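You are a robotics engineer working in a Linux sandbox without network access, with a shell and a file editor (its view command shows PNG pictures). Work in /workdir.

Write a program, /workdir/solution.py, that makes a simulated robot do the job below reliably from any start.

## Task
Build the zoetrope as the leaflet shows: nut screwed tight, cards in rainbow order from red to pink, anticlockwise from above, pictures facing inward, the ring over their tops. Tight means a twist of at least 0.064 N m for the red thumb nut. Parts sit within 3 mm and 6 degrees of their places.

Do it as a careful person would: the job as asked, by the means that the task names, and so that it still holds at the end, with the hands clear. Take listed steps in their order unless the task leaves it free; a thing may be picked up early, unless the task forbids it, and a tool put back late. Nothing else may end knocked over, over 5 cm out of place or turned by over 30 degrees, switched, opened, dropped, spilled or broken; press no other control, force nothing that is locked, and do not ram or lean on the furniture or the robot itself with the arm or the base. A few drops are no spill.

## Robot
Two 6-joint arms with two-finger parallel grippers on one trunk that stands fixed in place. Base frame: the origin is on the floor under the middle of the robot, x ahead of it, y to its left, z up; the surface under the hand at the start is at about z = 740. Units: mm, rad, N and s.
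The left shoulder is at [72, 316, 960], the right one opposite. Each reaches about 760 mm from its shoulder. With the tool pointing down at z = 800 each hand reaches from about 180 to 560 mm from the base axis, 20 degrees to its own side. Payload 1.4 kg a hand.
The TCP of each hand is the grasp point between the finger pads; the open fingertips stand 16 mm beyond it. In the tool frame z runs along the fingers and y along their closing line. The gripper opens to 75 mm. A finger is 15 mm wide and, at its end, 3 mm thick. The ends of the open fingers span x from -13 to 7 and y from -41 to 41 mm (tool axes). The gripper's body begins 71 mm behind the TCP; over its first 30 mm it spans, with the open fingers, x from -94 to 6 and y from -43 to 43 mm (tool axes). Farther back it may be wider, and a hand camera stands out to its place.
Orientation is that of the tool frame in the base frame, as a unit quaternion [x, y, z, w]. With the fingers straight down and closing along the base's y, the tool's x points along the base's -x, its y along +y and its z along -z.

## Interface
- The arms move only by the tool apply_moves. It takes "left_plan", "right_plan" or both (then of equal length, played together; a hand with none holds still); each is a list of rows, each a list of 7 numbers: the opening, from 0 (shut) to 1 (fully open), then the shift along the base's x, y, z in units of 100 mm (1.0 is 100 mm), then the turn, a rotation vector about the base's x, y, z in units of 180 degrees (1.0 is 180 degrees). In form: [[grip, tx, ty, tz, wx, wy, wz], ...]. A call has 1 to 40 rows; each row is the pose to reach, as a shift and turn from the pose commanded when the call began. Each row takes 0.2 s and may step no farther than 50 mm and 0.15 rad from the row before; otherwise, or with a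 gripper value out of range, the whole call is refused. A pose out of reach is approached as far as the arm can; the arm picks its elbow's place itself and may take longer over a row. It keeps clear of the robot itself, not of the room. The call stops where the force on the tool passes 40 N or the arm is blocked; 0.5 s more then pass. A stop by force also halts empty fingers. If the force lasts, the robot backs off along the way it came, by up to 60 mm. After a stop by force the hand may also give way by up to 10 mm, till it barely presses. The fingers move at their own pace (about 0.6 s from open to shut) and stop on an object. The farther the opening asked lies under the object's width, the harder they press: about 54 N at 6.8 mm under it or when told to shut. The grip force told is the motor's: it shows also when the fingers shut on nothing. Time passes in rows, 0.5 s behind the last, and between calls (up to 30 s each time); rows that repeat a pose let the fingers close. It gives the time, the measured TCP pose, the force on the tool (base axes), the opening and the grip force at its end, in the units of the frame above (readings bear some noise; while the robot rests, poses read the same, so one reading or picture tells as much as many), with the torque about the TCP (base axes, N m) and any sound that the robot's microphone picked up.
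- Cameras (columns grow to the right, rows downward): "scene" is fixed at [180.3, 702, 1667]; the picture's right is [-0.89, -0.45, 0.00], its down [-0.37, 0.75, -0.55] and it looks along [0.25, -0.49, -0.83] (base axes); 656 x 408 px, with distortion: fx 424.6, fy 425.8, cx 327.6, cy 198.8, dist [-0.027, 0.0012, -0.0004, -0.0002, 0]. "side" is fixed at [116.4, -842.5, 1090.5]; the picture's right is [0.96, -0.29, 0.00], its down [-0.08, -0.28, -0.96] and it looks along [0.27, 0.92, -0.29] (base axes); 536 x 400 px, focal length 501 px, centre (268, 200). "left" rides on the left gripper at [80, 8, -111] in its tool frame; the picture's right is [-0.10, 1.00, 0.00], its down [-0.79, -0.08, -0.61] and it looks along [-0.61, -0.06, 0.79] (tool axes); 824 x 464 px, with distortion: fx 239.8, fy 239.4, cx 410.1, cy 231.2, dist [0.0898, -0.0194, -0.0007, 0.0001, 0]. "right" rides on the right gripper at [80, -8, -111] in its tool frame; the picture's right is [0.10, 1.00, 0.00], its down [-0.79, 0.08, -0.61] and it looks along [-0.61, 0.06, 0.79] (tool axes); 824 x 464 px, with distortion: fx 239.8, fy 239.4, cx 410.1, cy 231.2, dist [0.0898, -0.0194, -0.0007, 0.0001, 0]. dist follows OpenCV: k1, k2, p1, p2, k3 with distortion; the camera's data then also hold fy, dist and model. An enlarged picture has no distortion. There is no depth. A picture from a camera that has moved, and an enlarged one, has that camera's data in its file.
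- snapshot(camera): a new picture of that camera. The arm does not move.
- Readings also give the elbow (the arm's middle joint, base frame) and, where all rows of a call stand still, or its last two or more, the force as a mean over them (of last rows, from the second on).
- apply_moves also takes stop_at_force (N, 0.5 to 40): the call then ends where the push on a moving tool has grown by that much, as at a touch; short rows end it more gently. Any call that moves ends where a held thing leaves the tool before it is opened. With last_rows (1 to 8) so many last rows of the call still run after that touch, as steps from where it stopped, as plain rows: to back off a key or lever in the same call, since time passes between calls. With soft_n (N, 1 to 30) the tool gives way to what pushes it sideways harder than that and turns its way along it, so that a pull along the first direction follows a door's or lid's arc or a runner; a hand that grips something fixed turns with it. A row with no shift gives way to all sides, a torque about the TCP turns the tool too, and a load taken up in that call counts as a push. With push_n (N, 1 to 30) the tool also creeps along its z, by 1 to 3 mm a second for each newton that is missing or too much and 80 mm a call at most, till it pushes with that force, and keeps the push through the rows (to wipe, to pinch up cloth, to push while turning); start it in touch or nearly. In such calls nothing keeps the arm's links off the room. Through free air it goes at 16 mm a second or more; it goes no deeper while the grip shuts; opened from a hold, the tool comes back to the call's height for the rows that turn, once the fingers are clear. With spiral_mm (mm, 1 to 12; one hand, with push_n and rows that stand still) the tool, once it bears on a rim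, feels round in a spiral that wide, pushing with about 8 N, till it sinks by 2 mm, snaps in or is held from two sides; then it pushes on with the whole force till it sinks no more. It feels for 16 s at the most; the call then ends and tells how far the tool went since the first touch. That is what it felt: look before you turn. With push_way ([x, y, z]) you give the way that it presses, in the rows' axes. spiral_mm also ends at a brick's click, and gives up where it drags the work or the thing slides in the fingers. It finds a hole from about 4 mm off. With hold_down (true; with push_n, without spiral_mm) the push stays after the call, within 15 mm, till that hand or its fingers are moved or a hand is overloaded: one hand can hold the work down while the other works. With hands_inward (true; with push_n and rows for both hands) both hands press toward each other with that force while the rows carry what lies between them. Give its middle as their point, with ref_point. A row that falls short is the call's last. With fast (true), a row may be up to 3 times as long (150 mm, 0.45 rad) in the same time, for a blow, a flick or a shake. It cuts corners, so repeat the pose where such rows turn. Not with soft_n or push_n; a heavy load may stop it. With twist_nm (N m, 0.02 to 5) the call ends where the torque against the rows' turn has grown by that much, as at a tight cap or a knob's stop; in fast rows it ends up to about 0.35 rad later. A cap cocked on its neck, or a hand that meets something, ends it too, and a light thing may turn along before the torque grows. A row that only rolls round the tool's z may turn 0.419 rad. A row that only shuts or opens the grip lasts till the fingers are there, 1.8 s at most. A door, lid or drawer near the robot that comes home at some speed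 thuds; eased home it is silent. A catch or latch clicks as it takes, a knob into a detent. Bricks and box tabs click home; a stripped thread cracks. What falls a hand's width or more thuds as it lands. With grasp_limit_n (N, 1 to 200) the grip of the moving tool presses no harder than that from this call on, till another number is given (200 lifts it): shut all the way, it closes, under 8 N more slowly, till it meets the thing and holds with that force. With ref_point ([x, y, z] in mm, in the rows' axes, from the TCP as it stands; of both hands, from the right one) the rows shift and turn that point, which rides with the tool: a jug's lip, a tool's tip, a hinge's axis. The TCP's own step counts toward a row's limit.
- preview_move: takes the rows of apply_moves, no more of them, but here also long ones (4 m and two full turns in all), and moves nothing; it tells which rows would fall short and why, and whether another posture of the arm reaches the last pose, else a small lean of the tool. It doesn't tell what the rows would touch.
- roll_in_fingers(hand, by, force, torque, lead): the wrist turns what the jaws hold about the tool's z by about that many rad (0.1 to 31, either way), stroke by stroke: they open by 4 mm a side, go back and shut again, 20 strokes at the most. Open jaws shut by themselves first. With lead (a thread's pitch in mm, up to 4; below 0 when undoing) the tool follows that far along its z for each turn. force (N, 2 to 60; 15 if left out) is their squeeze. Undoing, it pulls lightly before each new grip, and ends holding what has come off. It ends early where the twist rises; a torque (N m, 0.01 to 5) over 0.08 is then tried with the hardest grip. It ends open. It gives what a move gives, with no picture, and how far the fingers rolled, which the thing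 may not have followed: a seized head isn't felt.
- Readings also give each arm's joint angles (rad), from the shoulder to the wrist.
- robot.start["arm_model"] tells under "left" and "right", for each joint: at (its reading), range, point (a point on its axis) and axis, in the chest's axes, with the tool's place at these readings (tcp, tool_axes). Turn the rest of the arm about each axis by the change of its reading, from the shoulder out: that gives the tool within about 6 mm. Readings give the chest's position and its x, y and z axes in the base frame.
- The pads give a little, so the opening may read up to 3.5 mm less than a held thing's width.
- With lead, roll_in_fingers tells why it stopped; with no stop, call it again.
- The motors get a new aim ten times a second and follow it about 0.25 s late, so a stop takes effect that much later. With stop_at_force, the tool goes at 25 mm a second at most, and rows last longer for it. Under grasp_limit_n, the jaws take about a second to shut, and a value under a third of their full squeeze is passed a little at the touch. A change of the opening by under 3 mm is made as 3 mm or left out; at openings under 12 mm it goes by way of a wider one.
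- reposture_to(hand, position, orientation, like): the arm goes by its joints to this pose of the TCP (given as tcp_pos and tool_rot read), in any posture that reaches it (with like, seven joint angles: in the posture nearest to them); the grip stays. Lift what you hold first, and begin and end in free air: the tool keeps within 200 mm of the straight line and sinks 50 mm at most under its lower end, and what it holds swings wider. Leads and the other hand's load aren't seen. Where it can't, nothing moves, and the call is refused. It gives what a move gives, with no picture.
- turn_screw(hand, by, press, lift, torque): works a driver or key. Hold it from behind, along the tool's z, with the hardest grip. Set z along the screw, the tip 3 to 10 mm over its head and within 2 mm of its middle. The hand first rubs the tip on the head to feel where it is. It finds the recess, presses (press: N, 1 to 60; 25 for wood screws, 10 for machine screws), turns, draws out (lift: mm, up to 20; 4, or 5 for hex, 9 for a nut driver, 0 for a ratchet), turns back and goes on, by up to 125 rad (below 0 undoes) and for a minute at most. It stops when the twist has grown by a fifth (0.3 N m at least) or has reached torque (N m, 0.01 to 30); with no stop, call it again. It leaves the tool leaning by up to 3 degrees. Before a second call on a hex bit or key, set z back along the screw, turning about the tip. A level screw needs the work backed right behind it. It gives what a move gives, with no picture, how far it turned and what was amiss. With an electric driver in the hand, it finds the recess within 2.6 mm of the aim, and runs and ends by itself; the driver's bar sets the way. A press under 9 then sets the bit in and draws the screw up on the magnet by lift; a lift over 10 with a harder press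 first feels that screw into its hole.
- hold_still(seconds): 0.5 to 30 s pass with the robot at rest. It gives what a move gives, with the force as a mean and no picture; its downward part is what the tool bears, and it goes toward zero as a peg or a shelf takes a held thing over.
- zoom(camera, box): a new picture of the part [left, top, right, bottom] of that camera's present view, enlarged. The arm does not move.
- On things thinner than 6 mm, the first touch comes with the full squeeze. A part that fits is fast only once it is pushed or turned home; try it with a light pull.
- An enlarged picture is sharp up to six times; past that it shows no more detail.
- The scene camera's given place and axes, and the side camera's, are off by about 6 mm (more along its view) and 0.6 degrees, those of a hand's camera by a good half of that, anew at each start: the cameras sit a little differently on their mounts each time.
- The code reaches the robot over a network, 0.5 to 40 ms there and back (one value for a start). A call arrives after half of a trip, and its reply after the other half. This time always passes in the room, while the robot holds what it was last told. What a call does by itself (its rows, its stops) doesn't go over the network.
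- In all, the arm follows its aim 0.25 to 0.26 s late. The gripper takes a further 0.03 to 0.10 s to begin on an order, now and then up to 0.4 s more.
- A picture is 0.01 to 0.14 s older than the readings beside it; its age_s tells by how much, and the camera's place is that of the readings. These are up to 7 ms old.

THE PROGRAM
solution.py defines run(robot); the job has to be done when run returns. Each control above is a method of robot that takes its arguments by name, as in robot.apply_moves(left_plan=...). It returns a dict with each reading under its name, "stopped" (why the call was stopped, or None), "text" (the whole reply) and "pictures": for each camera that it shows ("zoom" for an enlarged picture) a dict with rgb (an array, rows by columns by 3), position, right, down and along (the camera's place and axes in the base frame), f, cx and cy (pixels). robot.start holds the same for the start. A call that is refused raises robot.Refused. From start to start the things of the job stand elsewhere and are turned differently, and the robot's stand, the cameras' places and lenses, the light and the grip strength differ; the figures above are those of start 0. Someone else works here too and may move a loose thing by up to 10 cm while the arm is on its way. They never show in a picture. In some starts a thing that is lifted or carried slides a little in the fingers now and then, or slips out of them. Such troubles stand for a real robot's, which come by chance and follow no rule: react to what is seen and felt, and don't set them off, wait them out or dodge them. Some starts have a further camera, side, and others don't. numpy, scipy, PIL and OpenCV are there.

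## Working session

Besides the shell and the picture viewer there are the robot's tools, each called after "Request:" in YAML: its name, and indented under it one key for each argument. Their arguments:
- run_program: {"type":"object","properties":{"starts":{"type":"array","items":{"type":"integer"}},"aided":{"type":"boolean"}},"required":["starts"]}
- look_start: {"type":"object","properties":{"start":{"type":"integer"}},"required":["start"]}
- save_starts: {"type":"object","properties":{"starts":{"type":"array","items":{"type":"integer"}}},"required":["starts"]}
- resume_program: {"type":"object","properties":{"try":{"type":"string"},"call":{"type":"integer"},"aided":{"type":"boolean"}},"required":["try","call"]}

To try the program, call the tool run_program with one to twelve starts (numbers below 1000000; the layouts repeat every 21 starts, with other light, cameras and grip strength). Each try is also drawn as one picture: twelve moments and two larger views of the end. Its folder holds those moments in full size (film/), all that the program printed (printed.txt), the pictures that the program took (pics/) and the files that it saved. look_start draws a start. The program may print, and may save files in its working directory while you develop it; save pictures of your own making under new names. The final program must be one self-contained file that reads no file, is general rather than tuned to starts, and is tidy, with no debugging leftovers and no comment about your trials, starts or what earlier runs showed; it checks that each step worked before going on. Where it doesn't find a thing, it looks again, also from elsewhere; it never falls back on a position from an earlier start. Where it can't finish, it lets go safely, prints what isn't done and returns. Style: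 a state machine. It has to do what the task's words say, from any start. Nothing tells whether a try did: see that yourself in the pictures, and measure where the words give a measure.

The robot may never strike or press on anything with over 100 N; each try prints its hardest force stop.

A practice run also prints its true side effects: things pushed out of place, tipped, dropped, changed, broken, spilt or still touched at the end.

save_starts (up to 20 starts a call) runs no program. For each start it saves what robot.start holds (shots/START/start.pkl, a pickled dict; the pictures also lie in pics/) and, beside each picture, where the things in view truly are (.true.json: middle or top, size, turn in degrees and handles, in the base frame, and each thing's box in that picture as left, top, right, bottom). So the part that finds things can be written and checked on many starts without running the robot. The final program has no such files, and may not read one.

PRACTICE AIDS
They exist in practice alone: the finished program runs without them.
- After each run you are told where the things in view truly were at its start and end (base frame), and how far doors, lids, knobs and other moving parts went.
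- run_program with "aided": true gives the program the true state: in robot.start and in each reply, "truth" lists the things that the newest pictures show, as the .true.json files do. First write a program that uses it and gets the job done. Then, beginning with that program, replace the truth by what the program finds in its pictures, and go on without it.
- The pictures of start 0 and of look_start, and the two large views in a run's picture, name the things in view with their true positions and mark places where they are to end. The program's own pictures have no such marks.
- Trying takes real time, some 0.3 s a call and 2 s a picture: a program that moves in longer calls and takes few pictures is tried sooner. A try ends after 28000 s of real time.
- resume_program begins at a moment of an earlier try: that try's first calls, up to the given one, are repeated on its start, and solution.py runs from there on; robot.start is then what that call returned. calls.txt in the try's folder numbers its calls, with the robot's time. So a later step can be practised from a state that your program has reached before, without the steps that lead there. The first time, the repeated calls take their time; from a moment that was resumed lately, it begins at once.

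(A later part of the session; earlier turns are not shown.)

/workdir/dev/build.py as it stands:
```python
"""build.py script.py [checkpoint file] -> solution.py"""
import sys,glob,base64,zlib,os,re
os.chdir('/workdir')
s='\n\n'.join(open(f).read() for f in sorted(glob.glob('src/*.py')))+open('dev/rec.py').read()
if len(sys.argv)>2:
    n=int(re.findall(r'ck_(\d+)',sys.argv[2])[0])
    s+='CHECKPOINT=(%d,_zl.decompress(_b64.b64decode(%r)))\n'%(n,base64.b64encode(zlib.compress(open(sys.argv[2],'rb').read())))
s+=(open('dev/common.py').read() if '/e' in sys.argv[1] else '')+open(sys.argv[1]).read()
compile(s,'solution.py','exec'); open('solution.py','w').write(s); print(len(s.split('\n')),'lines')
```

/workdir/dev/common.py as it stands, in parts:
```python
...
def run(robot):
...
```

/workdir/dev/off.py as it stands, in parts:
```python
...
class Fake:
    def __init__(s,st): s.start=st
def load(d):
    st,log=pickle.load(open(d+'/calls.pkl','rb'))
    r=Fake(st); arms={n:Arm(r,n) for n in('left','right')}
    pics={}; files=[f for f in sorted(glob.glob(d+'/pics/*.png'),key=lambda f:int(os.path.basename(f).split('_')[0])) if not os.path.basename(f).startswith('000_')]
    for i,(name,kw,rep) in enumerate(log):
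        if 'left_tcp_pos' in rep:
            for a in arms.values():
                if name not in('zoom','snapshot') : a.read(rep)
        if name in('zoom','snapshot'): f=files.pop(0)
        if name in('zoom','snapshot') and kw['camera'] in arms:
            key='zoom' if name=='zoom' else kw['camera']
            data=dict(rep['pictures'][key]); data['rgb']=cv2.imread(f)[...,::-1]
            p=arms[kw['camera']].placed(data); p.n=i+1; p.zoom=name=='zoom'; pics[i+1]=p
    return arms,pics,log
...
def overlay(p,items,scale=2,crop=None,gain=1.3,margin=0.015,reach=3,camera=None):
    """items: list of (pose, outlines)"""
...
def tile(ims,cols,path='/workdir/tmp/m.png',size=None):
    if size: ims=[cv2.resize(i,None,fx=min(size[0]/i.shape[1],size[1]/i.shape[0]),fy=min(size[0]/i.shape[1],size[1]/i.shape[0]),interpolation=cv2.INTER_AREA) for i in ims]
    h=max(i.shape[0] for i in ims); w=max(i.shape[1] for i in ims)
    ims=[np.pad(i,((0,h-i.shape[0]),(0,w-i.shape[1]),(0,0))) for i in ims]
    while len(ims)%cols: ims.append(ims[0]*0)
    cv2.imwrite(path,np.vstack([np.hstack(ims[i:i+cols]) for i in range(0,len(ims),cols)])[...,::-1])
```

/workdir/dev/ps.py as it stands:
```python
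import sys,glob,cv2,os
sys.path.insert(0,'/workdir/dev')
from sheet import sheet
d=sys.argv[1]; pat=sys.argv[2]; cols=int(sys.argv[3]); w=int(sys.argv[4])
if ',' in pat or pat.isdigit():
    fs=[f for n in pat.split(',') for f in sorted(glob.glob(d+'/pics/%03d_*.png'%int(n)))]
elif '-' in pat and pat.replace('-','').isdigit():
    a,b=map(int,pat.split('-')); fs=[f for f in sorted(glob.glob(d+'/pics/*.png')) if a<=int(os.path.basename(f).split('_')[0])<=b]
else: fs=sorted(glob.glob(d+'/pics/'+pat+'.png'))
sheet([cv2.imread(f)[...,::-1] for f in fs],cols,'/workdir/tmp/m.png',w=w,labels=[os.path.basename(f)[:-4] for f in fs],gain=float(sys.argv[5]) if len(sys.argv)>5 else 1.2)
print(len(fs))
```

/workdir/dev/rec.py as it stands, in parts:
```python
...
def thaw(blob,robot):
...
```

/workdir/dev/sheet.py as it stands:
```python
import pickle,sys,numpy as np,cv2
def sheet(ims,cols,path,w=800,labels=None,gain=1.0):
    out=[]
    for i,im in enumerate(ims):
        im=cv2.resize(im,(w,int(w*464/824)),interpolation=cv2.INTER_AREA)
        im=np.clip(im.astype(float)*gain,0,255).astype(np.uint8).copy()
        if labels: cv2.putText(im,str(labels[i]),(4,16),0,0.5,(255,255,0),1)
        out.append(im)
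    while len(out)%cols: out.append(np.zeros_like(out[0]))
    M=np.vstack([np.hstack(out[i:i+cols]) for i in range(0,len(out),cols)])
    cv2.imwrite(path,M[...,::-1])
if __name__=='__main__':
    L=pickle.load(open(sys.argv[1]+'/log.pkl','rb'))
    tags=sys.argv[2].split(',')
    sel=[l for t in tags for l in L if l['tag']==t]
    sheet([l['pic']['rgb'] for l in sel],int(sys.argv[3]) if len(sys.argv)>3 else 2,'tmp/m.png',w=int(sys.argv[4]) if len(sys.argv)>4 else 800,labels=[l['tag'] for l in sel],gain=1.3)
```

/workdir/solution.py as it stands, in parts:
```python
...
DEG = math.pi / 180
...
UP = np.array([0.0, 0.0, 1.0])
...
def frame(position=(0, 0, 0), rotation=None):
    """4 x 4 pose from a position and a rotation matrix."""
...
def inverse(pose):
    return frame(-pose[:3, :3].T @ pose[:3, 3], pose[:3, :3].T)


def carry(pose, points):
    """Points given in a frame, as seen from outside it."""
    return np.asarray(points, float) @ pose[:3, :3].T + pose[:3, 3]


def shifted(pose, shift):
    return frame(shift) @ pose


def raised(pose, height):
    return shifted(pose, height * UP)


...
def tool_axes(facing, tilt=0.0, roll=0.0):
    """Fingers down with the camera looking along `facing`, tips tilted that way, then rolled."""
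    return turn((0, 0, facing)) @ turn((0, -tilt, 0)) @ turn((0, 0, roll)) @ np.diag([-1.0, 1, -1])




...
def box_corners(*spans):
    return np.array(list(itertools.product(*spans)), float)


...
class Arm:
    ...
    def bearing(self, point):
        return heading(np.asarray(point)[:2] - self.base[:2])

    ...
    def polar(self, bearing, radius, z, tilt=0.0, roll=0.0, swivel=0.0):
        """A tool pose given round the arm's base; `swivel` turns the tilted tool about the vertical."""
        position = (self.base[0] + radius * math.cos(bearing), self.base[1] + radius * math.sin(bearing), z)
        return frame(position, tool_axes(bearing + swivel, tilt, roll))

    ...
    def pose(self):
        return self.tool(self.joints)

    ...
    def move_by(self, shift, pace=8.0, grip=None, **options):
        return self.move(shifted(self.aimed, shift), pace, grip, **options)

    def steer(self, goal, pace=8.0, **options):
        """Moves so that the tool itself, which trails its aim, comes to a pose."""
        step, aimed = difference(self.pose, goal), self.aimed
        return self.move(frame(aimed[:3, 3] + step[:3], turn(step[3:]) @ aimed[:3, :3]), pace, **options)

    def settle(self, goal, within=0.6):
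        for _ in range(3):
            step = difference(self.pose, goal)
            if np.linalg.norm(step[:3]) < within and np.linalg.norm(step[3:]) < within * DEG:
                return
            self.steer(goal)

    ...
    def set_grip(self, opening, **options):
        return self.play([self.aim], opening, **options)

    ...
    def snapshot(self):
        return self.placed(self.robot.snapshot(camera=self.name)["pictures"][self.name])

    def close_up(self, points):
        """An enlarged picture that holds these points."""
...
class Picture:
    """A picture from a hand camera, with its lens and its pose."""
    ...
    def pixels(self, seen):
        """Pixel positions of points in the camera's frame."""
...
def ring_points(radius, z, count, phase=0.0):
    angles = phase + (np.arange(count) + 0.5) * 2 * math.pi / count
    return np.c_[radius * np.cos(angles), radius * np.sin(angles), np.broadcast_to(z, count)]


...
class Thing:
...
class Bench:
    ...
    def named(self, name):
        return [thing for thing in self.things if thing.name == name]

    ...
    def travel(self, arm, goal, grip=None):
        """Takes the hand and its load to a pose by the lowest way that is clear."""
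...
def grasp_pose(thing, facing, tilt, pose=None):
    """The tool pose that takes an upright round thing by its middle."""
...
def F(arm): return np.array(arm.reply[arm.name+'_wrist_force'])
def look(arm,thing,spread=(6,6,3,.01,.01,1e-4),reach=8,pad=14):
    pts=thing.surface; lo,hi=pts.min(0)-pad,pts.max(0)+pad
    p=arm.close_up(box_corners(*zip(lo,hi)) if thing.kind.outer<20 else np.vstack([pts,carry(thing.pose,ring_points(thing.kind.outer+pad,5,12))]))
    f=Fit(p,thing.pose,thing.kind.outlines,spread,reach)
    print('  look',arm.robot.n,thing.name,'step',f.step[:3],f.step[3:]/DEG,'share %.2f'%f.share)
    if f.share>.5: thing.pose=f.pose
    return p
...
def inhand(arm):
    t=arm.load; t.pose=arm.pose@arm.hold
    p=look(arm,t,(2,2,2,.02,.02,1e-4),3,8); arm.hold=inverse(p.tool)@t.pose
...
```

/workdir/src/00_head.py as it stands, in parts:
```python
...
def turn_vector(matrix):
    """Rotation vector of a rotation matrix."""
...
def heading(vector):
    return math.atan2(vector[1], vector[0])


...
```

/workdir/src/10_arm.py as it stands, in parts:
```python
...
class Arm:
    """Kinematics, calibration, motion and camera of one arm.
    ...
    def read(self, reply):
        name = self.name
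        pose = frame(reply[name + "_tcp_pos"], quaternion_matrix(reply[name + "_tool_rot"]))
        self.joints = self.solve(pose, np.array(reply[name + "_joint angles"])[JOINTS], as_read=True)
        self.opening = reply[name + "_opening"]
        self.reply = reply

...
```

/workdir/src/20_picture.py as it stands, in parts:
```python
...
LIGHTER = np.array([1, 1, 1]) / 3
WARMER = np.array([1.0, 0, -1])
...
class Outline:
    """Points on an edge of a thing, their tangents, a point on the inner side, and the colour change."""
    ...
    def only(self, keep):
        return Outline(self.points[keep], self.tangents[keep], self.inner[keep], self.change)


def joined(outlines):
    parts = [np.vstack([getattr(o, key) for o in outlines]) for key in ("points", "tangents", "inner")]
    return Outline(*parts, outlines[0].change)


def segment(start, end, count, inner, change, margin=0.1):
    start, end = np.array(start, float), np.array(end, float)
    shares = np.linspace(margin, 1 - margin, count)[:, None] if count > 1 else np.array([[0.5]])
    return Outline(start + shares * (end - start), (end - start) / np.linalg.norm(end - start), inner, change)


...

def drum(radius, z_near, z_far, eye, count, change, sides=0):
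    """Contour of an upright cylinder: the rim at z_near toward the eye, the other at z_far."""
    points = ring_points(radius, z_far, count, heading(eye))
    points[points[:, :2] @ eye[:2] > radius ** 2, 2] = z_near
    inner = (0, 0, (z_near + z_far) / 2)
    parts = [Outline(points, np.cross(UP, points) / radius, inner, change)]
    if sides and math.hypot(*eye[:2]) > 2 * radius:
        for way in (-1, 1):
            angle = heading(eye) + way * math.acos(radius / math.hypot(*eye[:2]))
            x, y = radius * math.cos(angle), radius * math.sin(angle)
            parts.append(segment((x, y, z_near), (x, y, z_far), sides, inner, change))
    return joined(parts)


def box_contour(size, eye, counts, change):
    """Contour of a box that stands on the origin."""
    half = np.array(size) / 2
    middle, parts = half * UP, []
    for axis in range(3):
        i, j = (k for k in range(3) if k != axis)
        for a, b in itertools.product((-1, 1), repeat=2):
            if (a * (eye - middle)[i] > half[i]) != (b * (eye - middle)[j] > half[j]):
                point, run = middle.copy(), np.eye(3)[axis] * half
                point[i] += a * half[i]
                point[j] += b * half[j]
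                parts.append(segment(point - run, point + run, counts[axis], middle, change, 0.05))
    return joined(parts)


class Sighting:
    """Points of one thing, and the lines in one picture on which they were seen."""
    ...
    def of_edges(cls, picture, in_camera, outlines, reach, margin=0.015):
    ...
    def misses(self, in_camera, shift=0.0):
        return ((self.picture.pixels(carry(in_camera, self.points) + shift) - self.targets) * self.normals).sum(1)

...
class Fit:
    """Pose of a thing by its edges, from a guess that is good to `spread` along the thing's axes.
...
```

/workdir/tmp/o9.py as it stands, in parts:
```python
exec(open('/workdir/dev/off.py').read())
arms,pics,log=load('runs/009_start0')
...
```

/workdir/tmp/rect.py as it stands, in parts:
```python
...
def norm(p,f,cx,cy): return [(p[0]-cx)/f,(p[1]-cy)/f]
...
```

Request:
resume_program:
  try: "runs/011_start0"
  call: 57

```text
start 0: the program ran to its end; ended at 136 s after 60 calls; force stops 0; side effects: zo drum is still touched; picture: runs/012_start0/film.png
truly, at the start (base frame, mm): spindle stand middle [438.0, 203.0, 797.0], turned 95.0 degrees; brass collar middle [349.0, 91.0, 746.0], turned 175.0 degrees; brass collar middle [573.0, 270.0, 746.0], turned 45.0 degrees; slotted turntable middle [531.0, -40.0, 760.0], turned -79.0 degrees; red picture card middle [380.0, 351.0, 788.0], turned 106.0 degrees; orange picture card middle [533.0, 417.0, 788.0], turned 98.0 degrees; yellow picture card middle [344.0, 478.0, 788.0], turned 106.0 degrees; green picture card middle [516.0, 547.0, 788.0], turned 98.0 degrees; teal picture card middle [542.0, 351.0, 788.0], turned 98.0 degrees; blue picture card middle [326.0, 541.0, 788.0], turned 106.0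 degrees; purple picture card middle [524.0, 482.0, 788.0], turned 98.0 degrees; pink picture card middle [362.0, 414.0, 788.0], turned 106.0 degrees; black rim ring middle [381.0, -277.0, 748.0], turned 42.0 degrees; red thumb nut middle [542.0, 161.0, 747.0], turned 49.0 degrees; card rack middle [355.0, 446.0, 749.0], turned -74.0 degrees; card rack middle [530.0, 450.0, 749.0], turned -82.0 degrees
truly, at the end (base frame, mm): spindle stand middle [445.0, 133.0, 797.0], turned 86.0 degrees; brass collar middle [409.0, 153.0, 765.0], turned -58.0 degrees; brass collar middle [573.0, 270.0, 746.0], turned 45.0 degrees; slotted turntable middle [445.0, 133.0, 812.0], turned -66.0 degrees; red picture card middle [380.0, 351.0, 788.0], turned 106.0 degrees; orange picture card middle [533.0, 417.0, 788.0], turned 98.0 degrees; yellow picture card middle [344.0, 478.0, 788.0], turned 106.0 degrees; green picture card middle [516.0, 547.0, 788.0], turned 98.0 degrees; teal picture card middle [542.0, 351.0, 788.0], turned 98.0 degrees; blue picture card middle [326.0, 541.0, 788.0], turned 106.0 degrees; purple picture card middle [524.0, 482.0, 788.0], turned 98.0 degrees; pink picture card middle [362.0, 414.0, 788.0], turned 106.0 degrees; black rim ring middle [381.0, -277.0, 748.0], turned 42.0 degrees; red thumb nut middle [542.0, 161.0, 747.0], turned 49.0 degrees; leaflet middle [742.0, 237.0, 873.0], turned -88.0 degrees; card rack middle [355.0, 446.0, 749.0], turned -74.0 degrees
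93 -1.34 -0.02] [0.15 0.11 0.  ] share 1.00
  look 69 collar step [-0.29 -0.5  -0.21] [-0.11 -0.05 -0.  ] share 1.00
  look 70 stand step [ 0.01 -0.88 -0.  ] [ 0.08  0.15 -0.  ] share 0.94
  down [438.31 129.09 852.24] lag [ 0.33  0.21 -0.95] F [ 3.3 -1.8  0.7]
  down [438.12 129.   849.75] lag [0.14 0.12 0.55] F [ 7.2 -3.1  2.9]
  down [438.09 129.19 848.65] lag [0.04 0.33 3.45] F [-0.2  0.7  8.3]
  down [438.   129.8  848.15] lag [-0.06  0.93  6.95] F [ 4.6 -2.1 12.6]
   [call 79 apply_moves] heard: thud
  look 81 stand step [-1.35 -1.38  0.02] [-0.15 -0.09 -0.  ] share 0.98
== checkpoint 81 t=106 collar on
  look 83 turntable step [ 3.27 -0.72 -1.82] [-0.07  0.41  0.  ] share 1.00
  at grasp err [-2.15  0.45 -2.45] F [-5.   3.6  1. ]
  closed 30.6 54.0 err [-2.14  0.85 -2.34] F [ 2.9 -2.5  1.7]
  lifted 30.6 sag [-3.08  1.67 -4.42] F [-2.6  0.7 -2.8]
  look 91 turntable step [ 0.2  -0.03 -0.31] [0.14 0.03 0.  ] share 1.00
  look 93 turntable step [-0.47  0.53 -0.02] [ 0.27 -0.16  0.  ] share 0.67
  look 94 stand step [3.94 1.16 0.29] [-0.   -0.01  0.  ] share 0.21
  look 97 turntable step [-0.41 -0.06 -0.04] [-0.07  0.11  0.  ] share 0.74
== checkpoint 98 t=122 turntable over
  down [436.88 127.75 855.62] lag [-2.05  2.82 -1.42] F [-1.4  1.1 -0.5]
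  down [437.1  127.05 852.73] lag [-1.94  2.14 -0.32] F [ 0.   1.4 -0.1]
  down [438.58 126.95 849.34] lag [-0.71  1.95  0.28] F [-0.4  0.3 -0.5]
  down [438.5  126.95 844.97] lag [-0.98  1.96 -0.11] F [0.1 0.7 0.2]
  down [438.52 127.06 842.18] lag [-0.96  2.07  1.1 ] F [0.6 0.9 0.5]
  down [439.49 127.71 838.3 ] lag [-0.02  2.57  1.23] F [ 0.2 -0.2  1.3]
  down [439.42 127.33 834.52] lag [-0.1   2.18  1.44] F [1.5 1.5 0.1]
  down [439.86 127.83 830.15] lag [0.34 2.69 1.07] F [0.4 0.7 0.4]
  down [439.6  127.84 825.67] lag [0.08 2.7  0.59] F [0.8 1.  0.7]
  down [439.74 128.05 821.99] lag [0.21 2.91 0.92] F [-0.3 -0.2 -0.6]
  down [439.98 128.15 817.02] lag [ 0.46  3.01 -0.06] F [-0.1  0.1  0.9]
  down [440.28 128.74 813.25] lag [0.7  3.71 0.16] F [ 1.2 -0.4  0.4]
  down [440.04 128.09 809.76] lag [0.52 3.02 0.68] F [1.1 0.7 0.1]
  down [440.08 127.9  805.39] lag [0.57 2.83 0.31] F [ 1.1  0.3 -1. ]
  down [439.74 127.35 801.2 ] lag [0.4  2.25 0.14] F [0.6 0.6 0.1]
  down [440.15 127.14 797.62] lag [0.73 2.06 0.55] F [ 3.7 -0.7 -1.7]
  down [440.   127.42 793.36] lag [0.48 2.36 0.28] F [0.9 0.5 0. ]
  down [439.92 127.52 789.58] lag [0.42 2.47 0.5 ] F [ 1.3  0.5 -0.2]
== checkpoint 117 t=136 turntable lowered
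```

```bash
cd /workdir && head -12 runs/012_start0/printed.txt; python3 dev/ps.py runs/012_start0 '*' 4 480; ls runs/012_start0/pics | grep png | tr '\n' ' '
```

```text
  look 59 collar step [ 2.95 -3.43 -5.38] [-0.03  0.09  0.  ] share 1.00
  at grasp err [-0.27  0.49 -0.19] F [0.1 1.6 8.2]
  closed 20.1 53.7 err [ 0.14  0.99 -0.08] F [-0.8  1.6  8.3]
  lifted 20.1 sag [-0.38 -0.54 -2.11] F [ 0.3 -0.5 -1.6]
  look 67 collar step [ 0.93 -1.34 -0.02] [0.15 0.11 0.  ] share 1.00
  look 69 collar step [-0.29 -0.5  -0.21] [-0.11 -0.05 -0.  ] share 1.00
  look 70 stand step [ 0.01 -0.88 -0.  ] [ 0.08  0.15 -0.  ] share 0.94
  down [438.31 129.09 852.24] lag [ 0.33  0.21 -0.95] F [ 3.3 -1.8  0.7]
  down [438.12 129.   849.75] lag [0.14 0.12 0.55] F [ 7.2 -3.1  2.9]
  down [438.09 129.19 848.65] lag [0.04 0.33 3.45] F [-0.2  0.7  8.3]
  down [438.   129.8  848.15] lag [-0.06  0.93  6.95] F [ 4.6 -2.1 12.6]
   [call 79 apply_moves] heard: thud
15
070_zoom.png 073_zoom.png 082_zoom.png 085_zoom.png 086_zoom.png 089_zoom.png 095_zoom.png 098_zoom.png 101_zoom.png 110_zoom.png 112_zoom.png 113_zoom.png 117_zoom.png 118_left.png 139_left.png 
```

View /workdir/tmp/m.png

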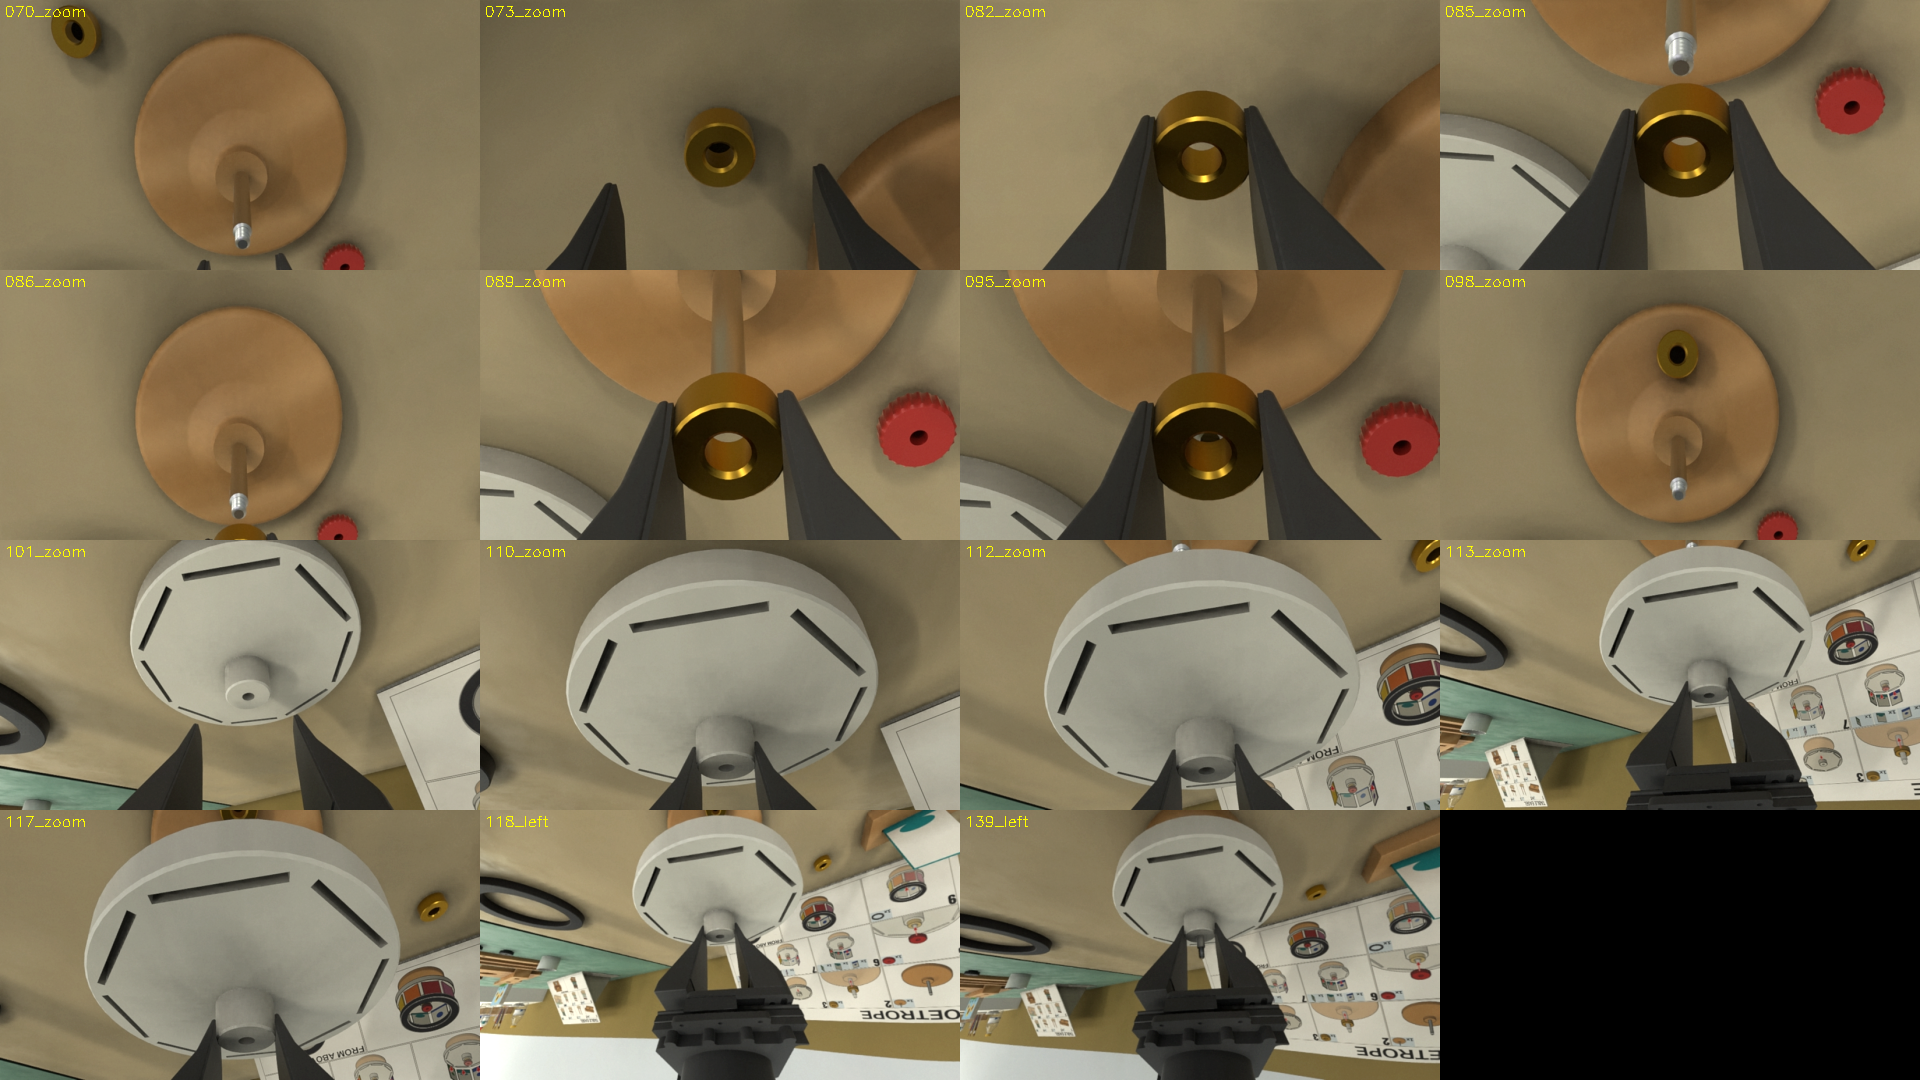

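```bash
cd /workdir
cat > dev/e8.py <<'E'
def side_view(B,arm,point,half,tilt,facing=None,ahead=45,z=None):
    facing=arm.bearing(point) if facing is None else facing
    R=tool_axes(facing,tilt*DEG); d=np.array([math.cos(facing),math.sin(facing),0])
    pos=np.array(point)-ahead*d; pos[2]=z
    try: B.travel(arm,frame(pos,R),75)
    except Trouble as e: print(e); return
    arm.close_up(np.array(point)+box_corners(*[(-half,half)]*3)); print('view',arm.robot.n,point)
def main(robot,B):
    L,R=B.arms
    stand=B.named('stand')[0]; c=B.named('collar')[0]; nut=B.named('nut')[0]; t=B.named('turntable')[0]; ring=B.named('ring')[0]
    side_view(B,L,c.place+6*UP,10,0,z=775,ahead=0)
    side_view(B,L,c.place+6*UP,10,38,z=772,ahead=10,facing=-60*DEG)
    side_view(B,L,stand.place+107*UP,10,0,z=880,ahead=0)
    side_view(B,L,stand.place+107*UP,10,50,z=862,ahead=0)
    L.close_up(stand.surface)
    side_view(B,R,nut.place+7*UP,12,38,z=775,ahead=35)
    side_view(B,R,t.place+20*UP,60,15,z=830,ahead=0)
    R.close_up(t.place+box_corners((-18,18),(-18,18),(18,40)))
    side_view(B,R,t.place+20*UP,60,38,z=805,ahead=60)
    R.close_up(t.place+box_corners((-18,18),(-18,18),(18,40)))
    side_view(B,R,ring.place+8*UP,62,0,z=810,ahead=0)
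    side_view(B,R,ring.place+8*UP,62,30,z=800,ahead=-20)
    # ring
    wall=Thing('ring',shifted(ring.pose,(0,-68.25,0)))
    G=grasp_pose(wall,0,0); B.travel(R,raised(G,40),45); look(R,ring)
    wall=Thing('ring',shifted(ring.pose,(0,-68.25,0))); G=grasp_pose(wall,0,0)
    R.steer(G); R.settle(G); R.set_grip(0); print('closed',R.opening,F(R))
    R.load=ring; R.hold=inverse(R.pose)@ring.pose; R.move_by(30*UP); print(F(R)); inhand(R)
    for sw,tl in((-60,70),(-45,35)):
        B.travel(R,R.polar(-35*DEG,400,980,tl*DEG,0,sw*DEG))
        P=Picture(robot.snapshot(camera='side')['pictures']['side'])
        px=P.pixels(carry(inverse(P.read_pose)@R.pose@R.hold,ring_points(95,0,16)))
        lo,hi=np.maximum(px.min(0),0),np.minimum(px.max(0),(535,399))
        robot.zoom(camera='side',box=[int(v) for v in(*lo,*hi)])
    inhand(R)
E
python3 dev/build.py dev/e8.py runs/011_start0/ck_0036.pkl
```

```text
1165 lines
```

Request:
resume_program:
  try: "runs/011_start0"
  call: 36

```text
start 0: the program ran to its end; ended at 102 s after 39 calls; force stops 0; side effects: zo ring is still touched; picture: runs/013_start0/film.png
truly, at the start (base frame, mm): spindle stand middle [438.0, 203.0, 797.0], turned 95.0 degrees; brass collar middle [349.0, 91.0, 746.0], turned 175.0 degrees; brass collar middle [573.0, 270.0, 746.0], turned 45.0 degrees; slotted turntable middle [531.0, -40.0, 760.0], turned -79.0 degrees; red picture card middle [380.0, 351.0, 788.0], turned 106.0 degrees; orange picture card middle [533.0, 417.0, 788.0], turned 98.0 degrees; yellow picture card middle [344.0, 478.0, 788.0], turned 106.0 degrees; green picture card middle [516.0, 547.0, 788.0], turned 98.0 degrees; teal picture card middle [542.0, 351.0, 788.0], turned 98.0 degrees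; blue picture card middle [326.0, 541.0, 788.0], turned 106.0 degrees; purple picture card middle [524.0, 482.0, 788.0], turned 98.0 degrees; pink picture card middle [362.0, 414.0, 788.0], turned 106.0 degrees; black rim ring middle [381.0, -277.0, 748.0], turned 42.0 degrees; red thumb nut middle [542.0, 161.0, 747.0], turned 49.0 degrees; card rack middle [355.0, 446.0, 749.0], turned -74.0 degrees; card rack middle [530.0, 450.0, 749.0], turned -82.0 degrees
truly, at the end (base frame, mm): spindle stand middle [438.0, 203.0, 797.0], turned 95.0 degrees; brass collar middle [349.0, 91.0, 746.0], turned 175.0 degrees; brass collar middle [573.0, 270.0, 746.0], turned 45.0 degrees; slotted turntable middle [531.0, -40.0, 760.0], turned -79.0 degrees; red picture card middle [380.0, 351.0, 788.0], turned 106.0 degrees; orange picture card middle [533.0, 417.0, 788.0], turned 98.0 degrees; yellow picture card middle [344.0, 478.0, 788.0], turned 106.0 degrees; green picture card middle [516.0, 547.0, 788.0], turned 98.0 degrees; teal picture card middle [542.0, 351.0, 788.0], turned 98.0 degrees; blue picture card middle [326.0, 541.0, 788.0], turned 106.0 degrees; purple picture card middle [524.0, 482.0, 788.0], turned 98.0 degrees; pink picture card middle [362.0, 414.0, 788.0], turned 106.0 degrees; black rim ring middle [470.0, -522.0, 971.0], turned -38.0 degrees; red thumb nut middle [542.0, 161.0, 747.0], turned 49.0 degrees; card rack middle [355.0, 446.0, 749.0], turned -74.0 degrees; rinsing cup middle [525.0, -660.0, 765.0], turned -90.0 degrees
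view 39 [341.72  89.3  746.  ]
view 41 [341.72  89.3  746.  ]
view 43 [432.17 197.71 847.  ]
view 45 [432.17 197.71 847.  ]
view 49 [534.71 155.31 747.  ]
view 51 [519.99 -44.13 760.  ]
view 54 [519.99 -44.13 760.  ]
view 57 [ 368.86 -279.21  748.  ]
view 59 [ 368.86 -279.21  748.  ]
  look 61 ring step [ 3.53 -1.32 -0.55] [-0.19  0.18 -0.  ] share 0.75
closed 21.1 [-1.2  0.4  8.1]
[ 1.2 -0.6 -3.7]
  look 68 ring step [ 3.46 -0.62  2.11] [-0.34 -0.98 -0.  ] share 0.43
  look 75 ring step [ 2.97 -0.97  1.77] [-0.3 -0.4 -0. ] share 0.38
```

```bash
cd /workdir && python3 dev/ps.py runs/013_start0 '*zoom' 3 640 1.4; ls runs/013_start0/pics | grep png | tr '\n' ' '
```

```text
18
045_zoom.png 049_zoom.png 052_zoom.png 054_zoom.png 057_zoom.png 058_zoom.png 062_zoom.png 064_zoom.png 065_zoom.png 067_zoom.png 068_zoom.png 071_zoom.png 073_zoom.png 075_zoom.png 084_zoom.png 086_side.png 087_zoom.png 090_side.png 091_zoom.png 092_zoom.png 
```

View /workdir/tmp/m.png

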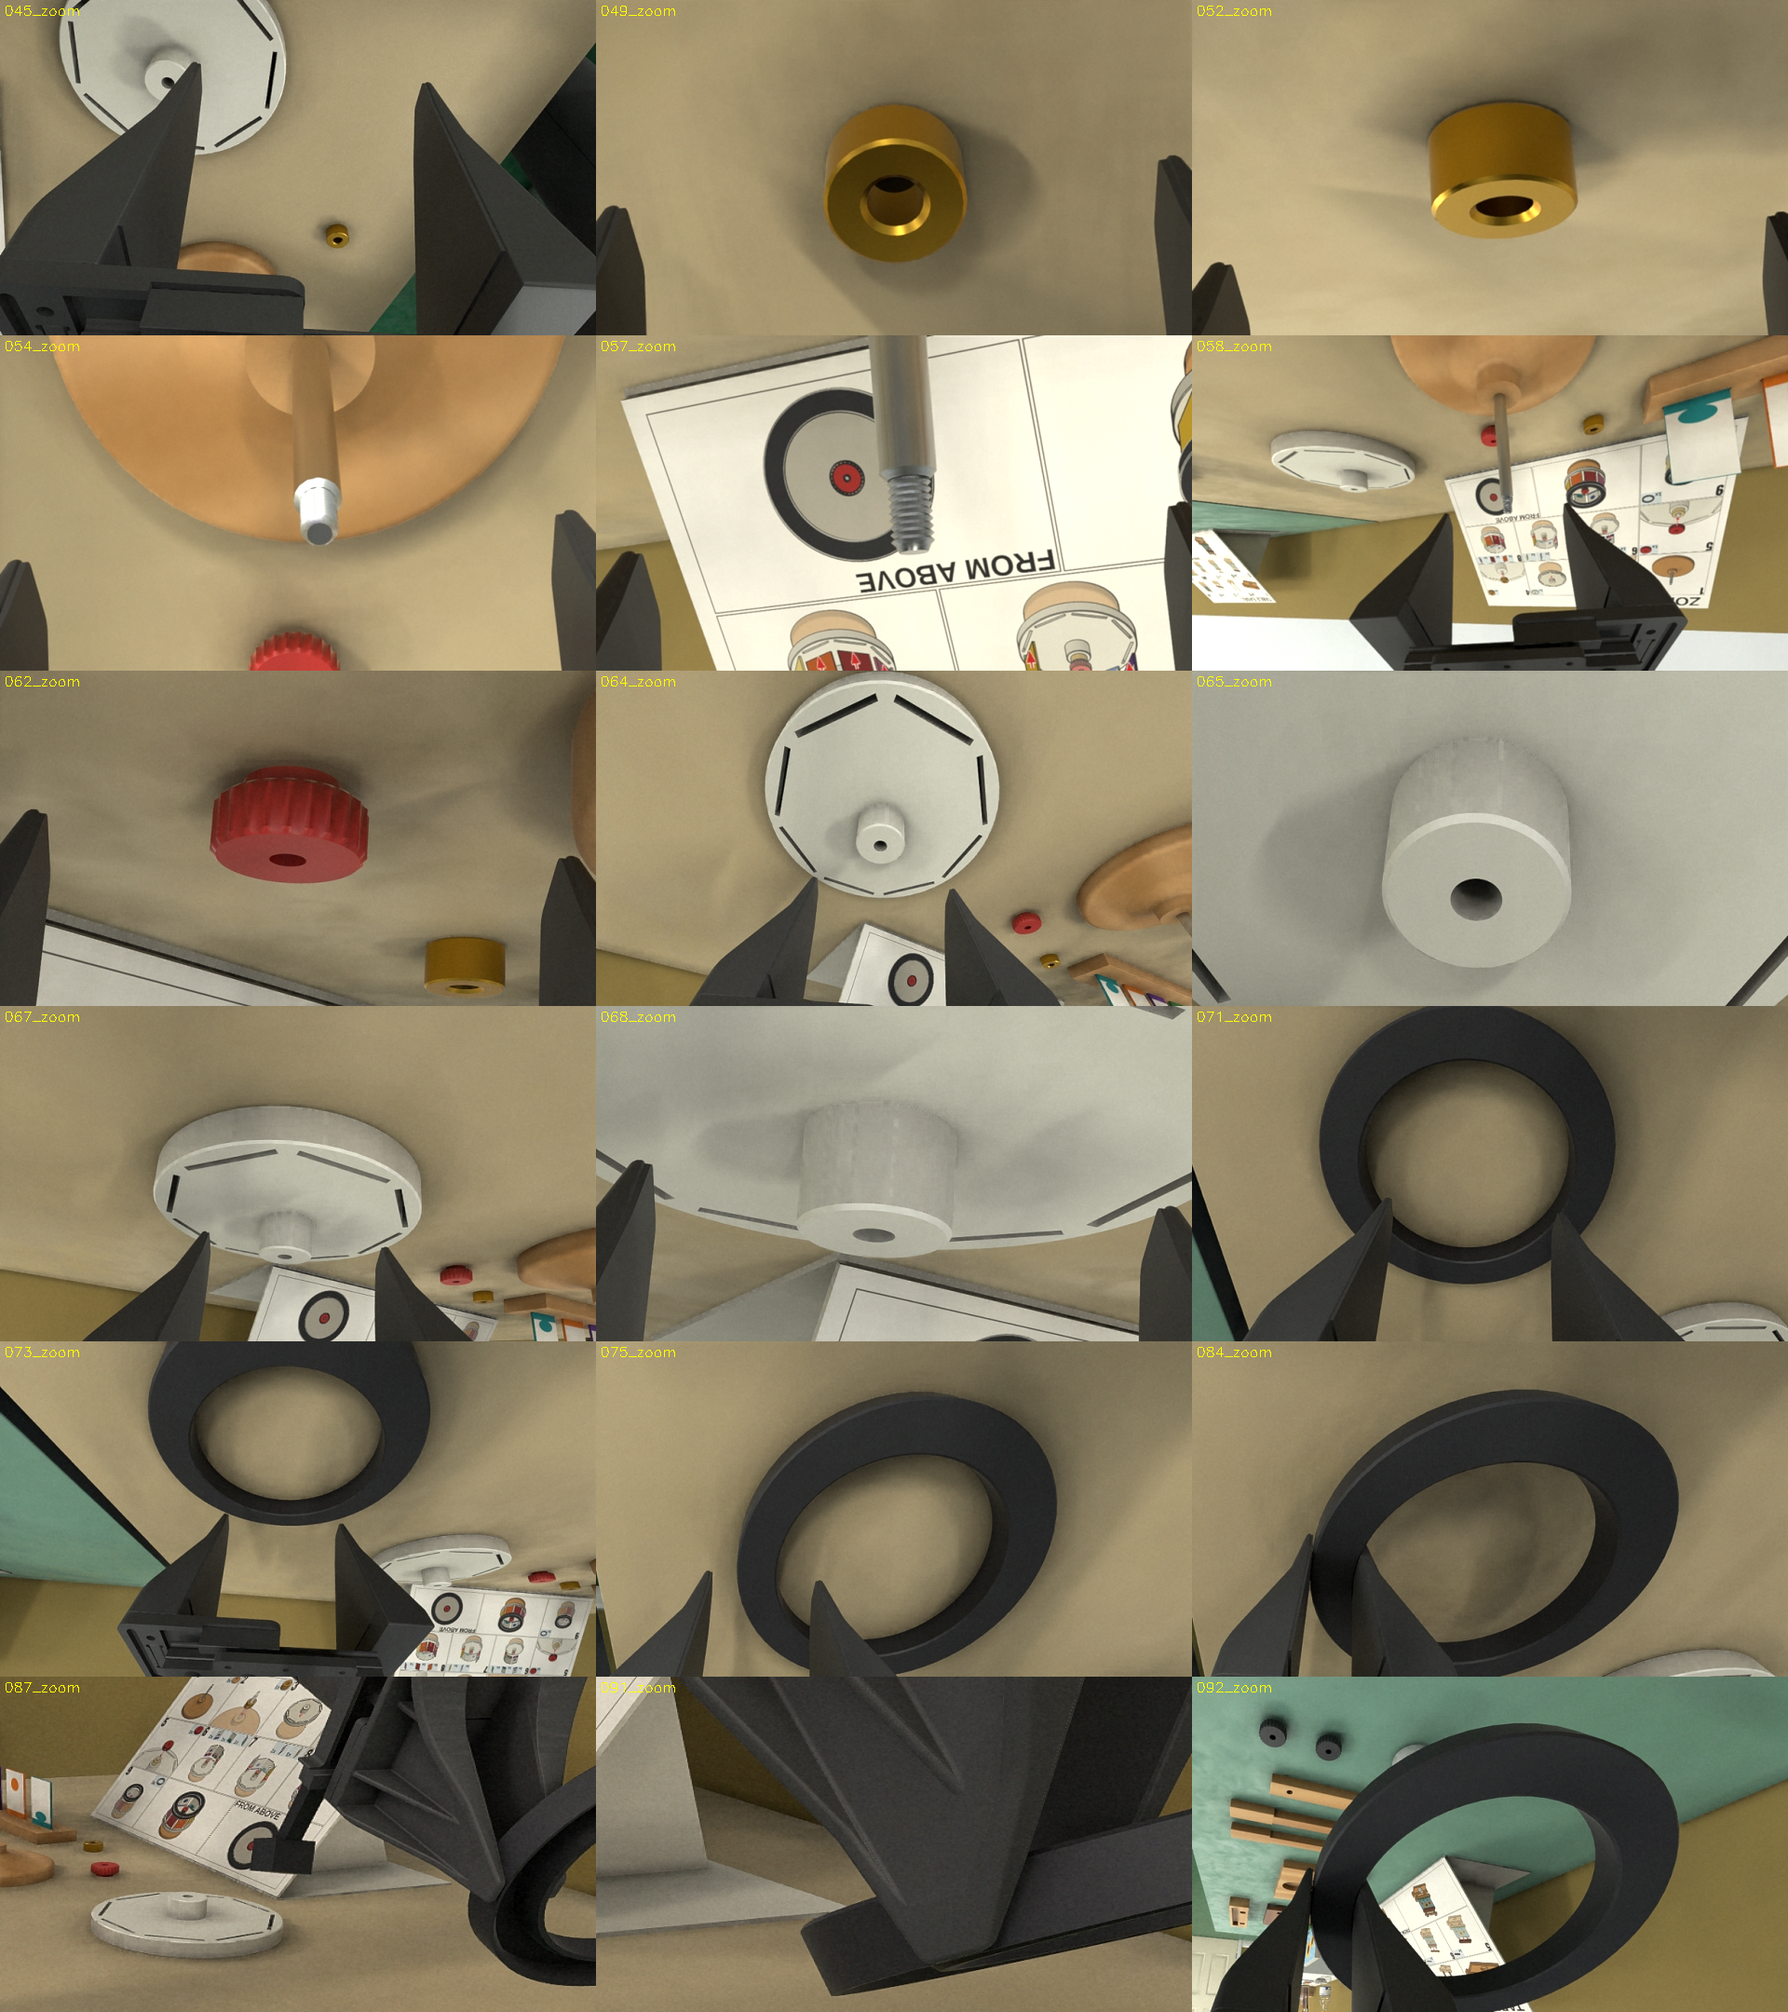

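```bash
cd /workdir && python3 - <<'E'
s=open('src/20_picture.py').read()
old=s[s.index("def drum("):s.index("def box_contour")]
new='''def turned(profile, eye, count, change):
    """Contour of a turned shape. Its profile runs up the outside, as corners (radius, z)."""
    profile, parts = np.array(profile, float), []
    spokes = ring_points(1, 0, count, heading(eye))
    runs = np.diff(profile, axis=0)
    normals = [run[1] * spokes - run[0] * UP for run in runs / np.linalg.norm(runs, axis=1)[:, None]]
    for (radius, z), before, after in zip(profile[1:], normals, normals[1:]):
        points = radius * spokes + z * UP
        on_contour = ((eye - points) * before).sum(1) * ((eye - points) * after).sum(1) < 0
        parts.append(Outline(points, np.cross(UP, spokes), points - before - after, change).only(on_contour))
    return joined(parts)


def flanks(radius, low, high, eye, count, change):
    """The two straight sides of an upright cylinder."""
    opening = math.acos(min(0.9, radius / math.hypot(*eye[:2])))
    sides = radius * np.array([(math.cos(a), math.sin(a), 0) for a in heading(eye) + np.array([-opening, opening])])
    return joined([segment(side + low * UP, side + high * UP, count, (0, 0, low), change) for side in sides])


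'''
s=s.replace(old,new+old)
open('src/20_picture.py','w').write(s)
s=open('dev/off.py').read()
s=s.replace('''    r=Fake(st); arms={n:Arm(r,n) for n in('left','right')}
''','''    r=Fake(st)
    if ck:
        global STATE
        STATE=thaw(open(ck,'rb').read(),r); B=getattr(STATE,'bench',STATE); arms={a.name:a for a in B.arms}; n0=int(ck.split('_')[-1][:-4])
    else: arms={n:Arm(r,n) for n in('left','right')}; n0=0
''').replace("def load(d):","exec(open('/workdir/dev/rec.py').read())\ndef load(d,ck=None):").replace("p.n=i+1; p.zoom=name=='zoom'; pics[i+1]=p","p.n=i+1+n0; p.zoom=name=='zoom'; pics[p.n]=p")
s=s.replace("    for i,(name,kw,rep) in enumerate(log):","    files=files[len(files)-sum(l[0] in('zoom','snapshot') for l in log):]\n    for i,(name,kw,rep) in enumerate(log):")
open('dev/off.py','w').write(s)
E
cat > tmp/s1.py <<'E'
exec(open('/workdir/dev/off.py').read())
from scipy.optimize import minimize
arms,pics,log=load('runs/013_start0','runs/011_start0/ck_0036.pkl'); B=STATE
def cost(ps,pose,ol,verbose=False,spread=(6,6,6,.02,.02,1e-4)):
    tot=0;out=[]
    for p,g in zip(ps,pose):
        f=Fit(p,g,ol,spread,1.0); ic=inverse(p.pose)@f.pose
        sg=Sighting.of_edges(p,ic,ol,4); m=sg.misses(ic); tot+=np.mean(np.minimum(m**2,4)); out.append(f.pose)
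        if verbose: print('   pic',p.n,'pos',f.pose[:3,3],'tilt',turn_vector(f.pose[:3,:3])[:2]/DEG,'rms %.2f'%np.sqrt(np.mean(np.minimum(m**2,4))),'share %.2f'%f.share)
    return tot,out
def shape(name,ns,make,x0,idx=0):
    ps=[pics[n] for n in ns]; t=B.named(name)[idx]
    pose=[Fit(p,t.pose,make(x0),(6,6,6,.02,.02,1e-4),8).pose for p in ps]
    pose=cost(ps,pose,make(x0))[1]
    r=minimize(lambda x:cost(ps,pose,make(x))[0],x0,method='Nelder-Mead',options=dict(maxfev=40*len(x0),initial_simplex=np.vstack([x0,x0+.4*np.eye(len(x0))])))
    print(name,r.x); pose=cost(ps,pose,make(r.x),True)[1]
    return [overlay(p,[(g,make(r.x))],2,crop=15,reach=0) for p,g in zip(ps,pose)]
if __name__=='__main__':
    print(sorted(pics)); ims=[]
    ims+=shape('collar',[39,41],lambda x:lambda e:[turned([(0,0),(11-x[0],0),(11,x[0]),(11,x[1]-x[0]),(11-x[0],x[1]),(0,x[1])],e,40,-WARMER),flanks(11,1,11,e,3,-WARMER)],np.array([.8,12]))
    ims+=shape('turntable',[51,54],lambda x:lambda e:[turned([(0,0),(77-x[0],0),(77,x[0]),(77,x[1]-x[2]),(77-x[2],x[1]),(0,x[1])],e,60,WARMER)],np.array([1.,18,1]))
    ims+=shape('ring',[57,59,61],lambda x:lambda e:[turned([(68,0),(79.5-x[0],0),(79.5,x[0]),(79.5,16-x[1]),(79.5-x[1],16),(x[2]+x[3],16),(x[2],16-x[3]),(x[2],.1),(x[2]+.1,0),(68,0)],e,60,LIGHTER)],np.array([.5,1,57,1]))
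    ims+=shape('stand',[46],lambda x:lambda e:[turned([(0,0),(62-x[0],0),(62,x[0]),(62,x[1]),(62-x[2],x[1]+x[2]),(14,28)],e,60,-WARMER)],np.array([1.,12,2]))
    tile(ims,3,size=(640,560))
E
python3 tmp/s1.py
```

```text
[39, 41, 43, 45, 46, 49, 51, 52, 54, 55, 57, 59, 61, 68, 75]
collar [ 0.62 12.27]
   pic 39 pos [344.77  86.11 736.19] tilt [1.13 1.58] rms 0.67 share 0.96
   pic 41 pos [346.    84.44 735.74] tilt [0.58 0.7 ] rms 0.59 share 1.00
turntable [ 0.96 17.71  1.11]
   pic 51 pos [521.77 -44.97 740.86] tilt [-0.08  0.59] rms 0.10 share 1.00
   pic 54 pos [522.87 -46.54 740.02] tilt [-0.19  0.41] rms 0.55 share 0.93
ring [ 0.49  0.97 58.63  0.88]
   pic 57 pos [ 372.23 -280.83  739.38] tilt [-0.31  0.4 ] rms 0.54 share 0.95
   pic 59 pos [ 374.31 -281.    740.35] tilt [-0.32  0.18] rms 0.42 share 0.97
   pic 61 pos [ 372.36 -280.62  740.  ] tilt [-0.29  0.45] rms 0.25 share 0.99
stand [ 1.38 12.4   1.2 ]
   pic 46 pos [436.39 197.34 736.92] tilt [ 0.74 -0.37] rms 0.35 share 0.94
```

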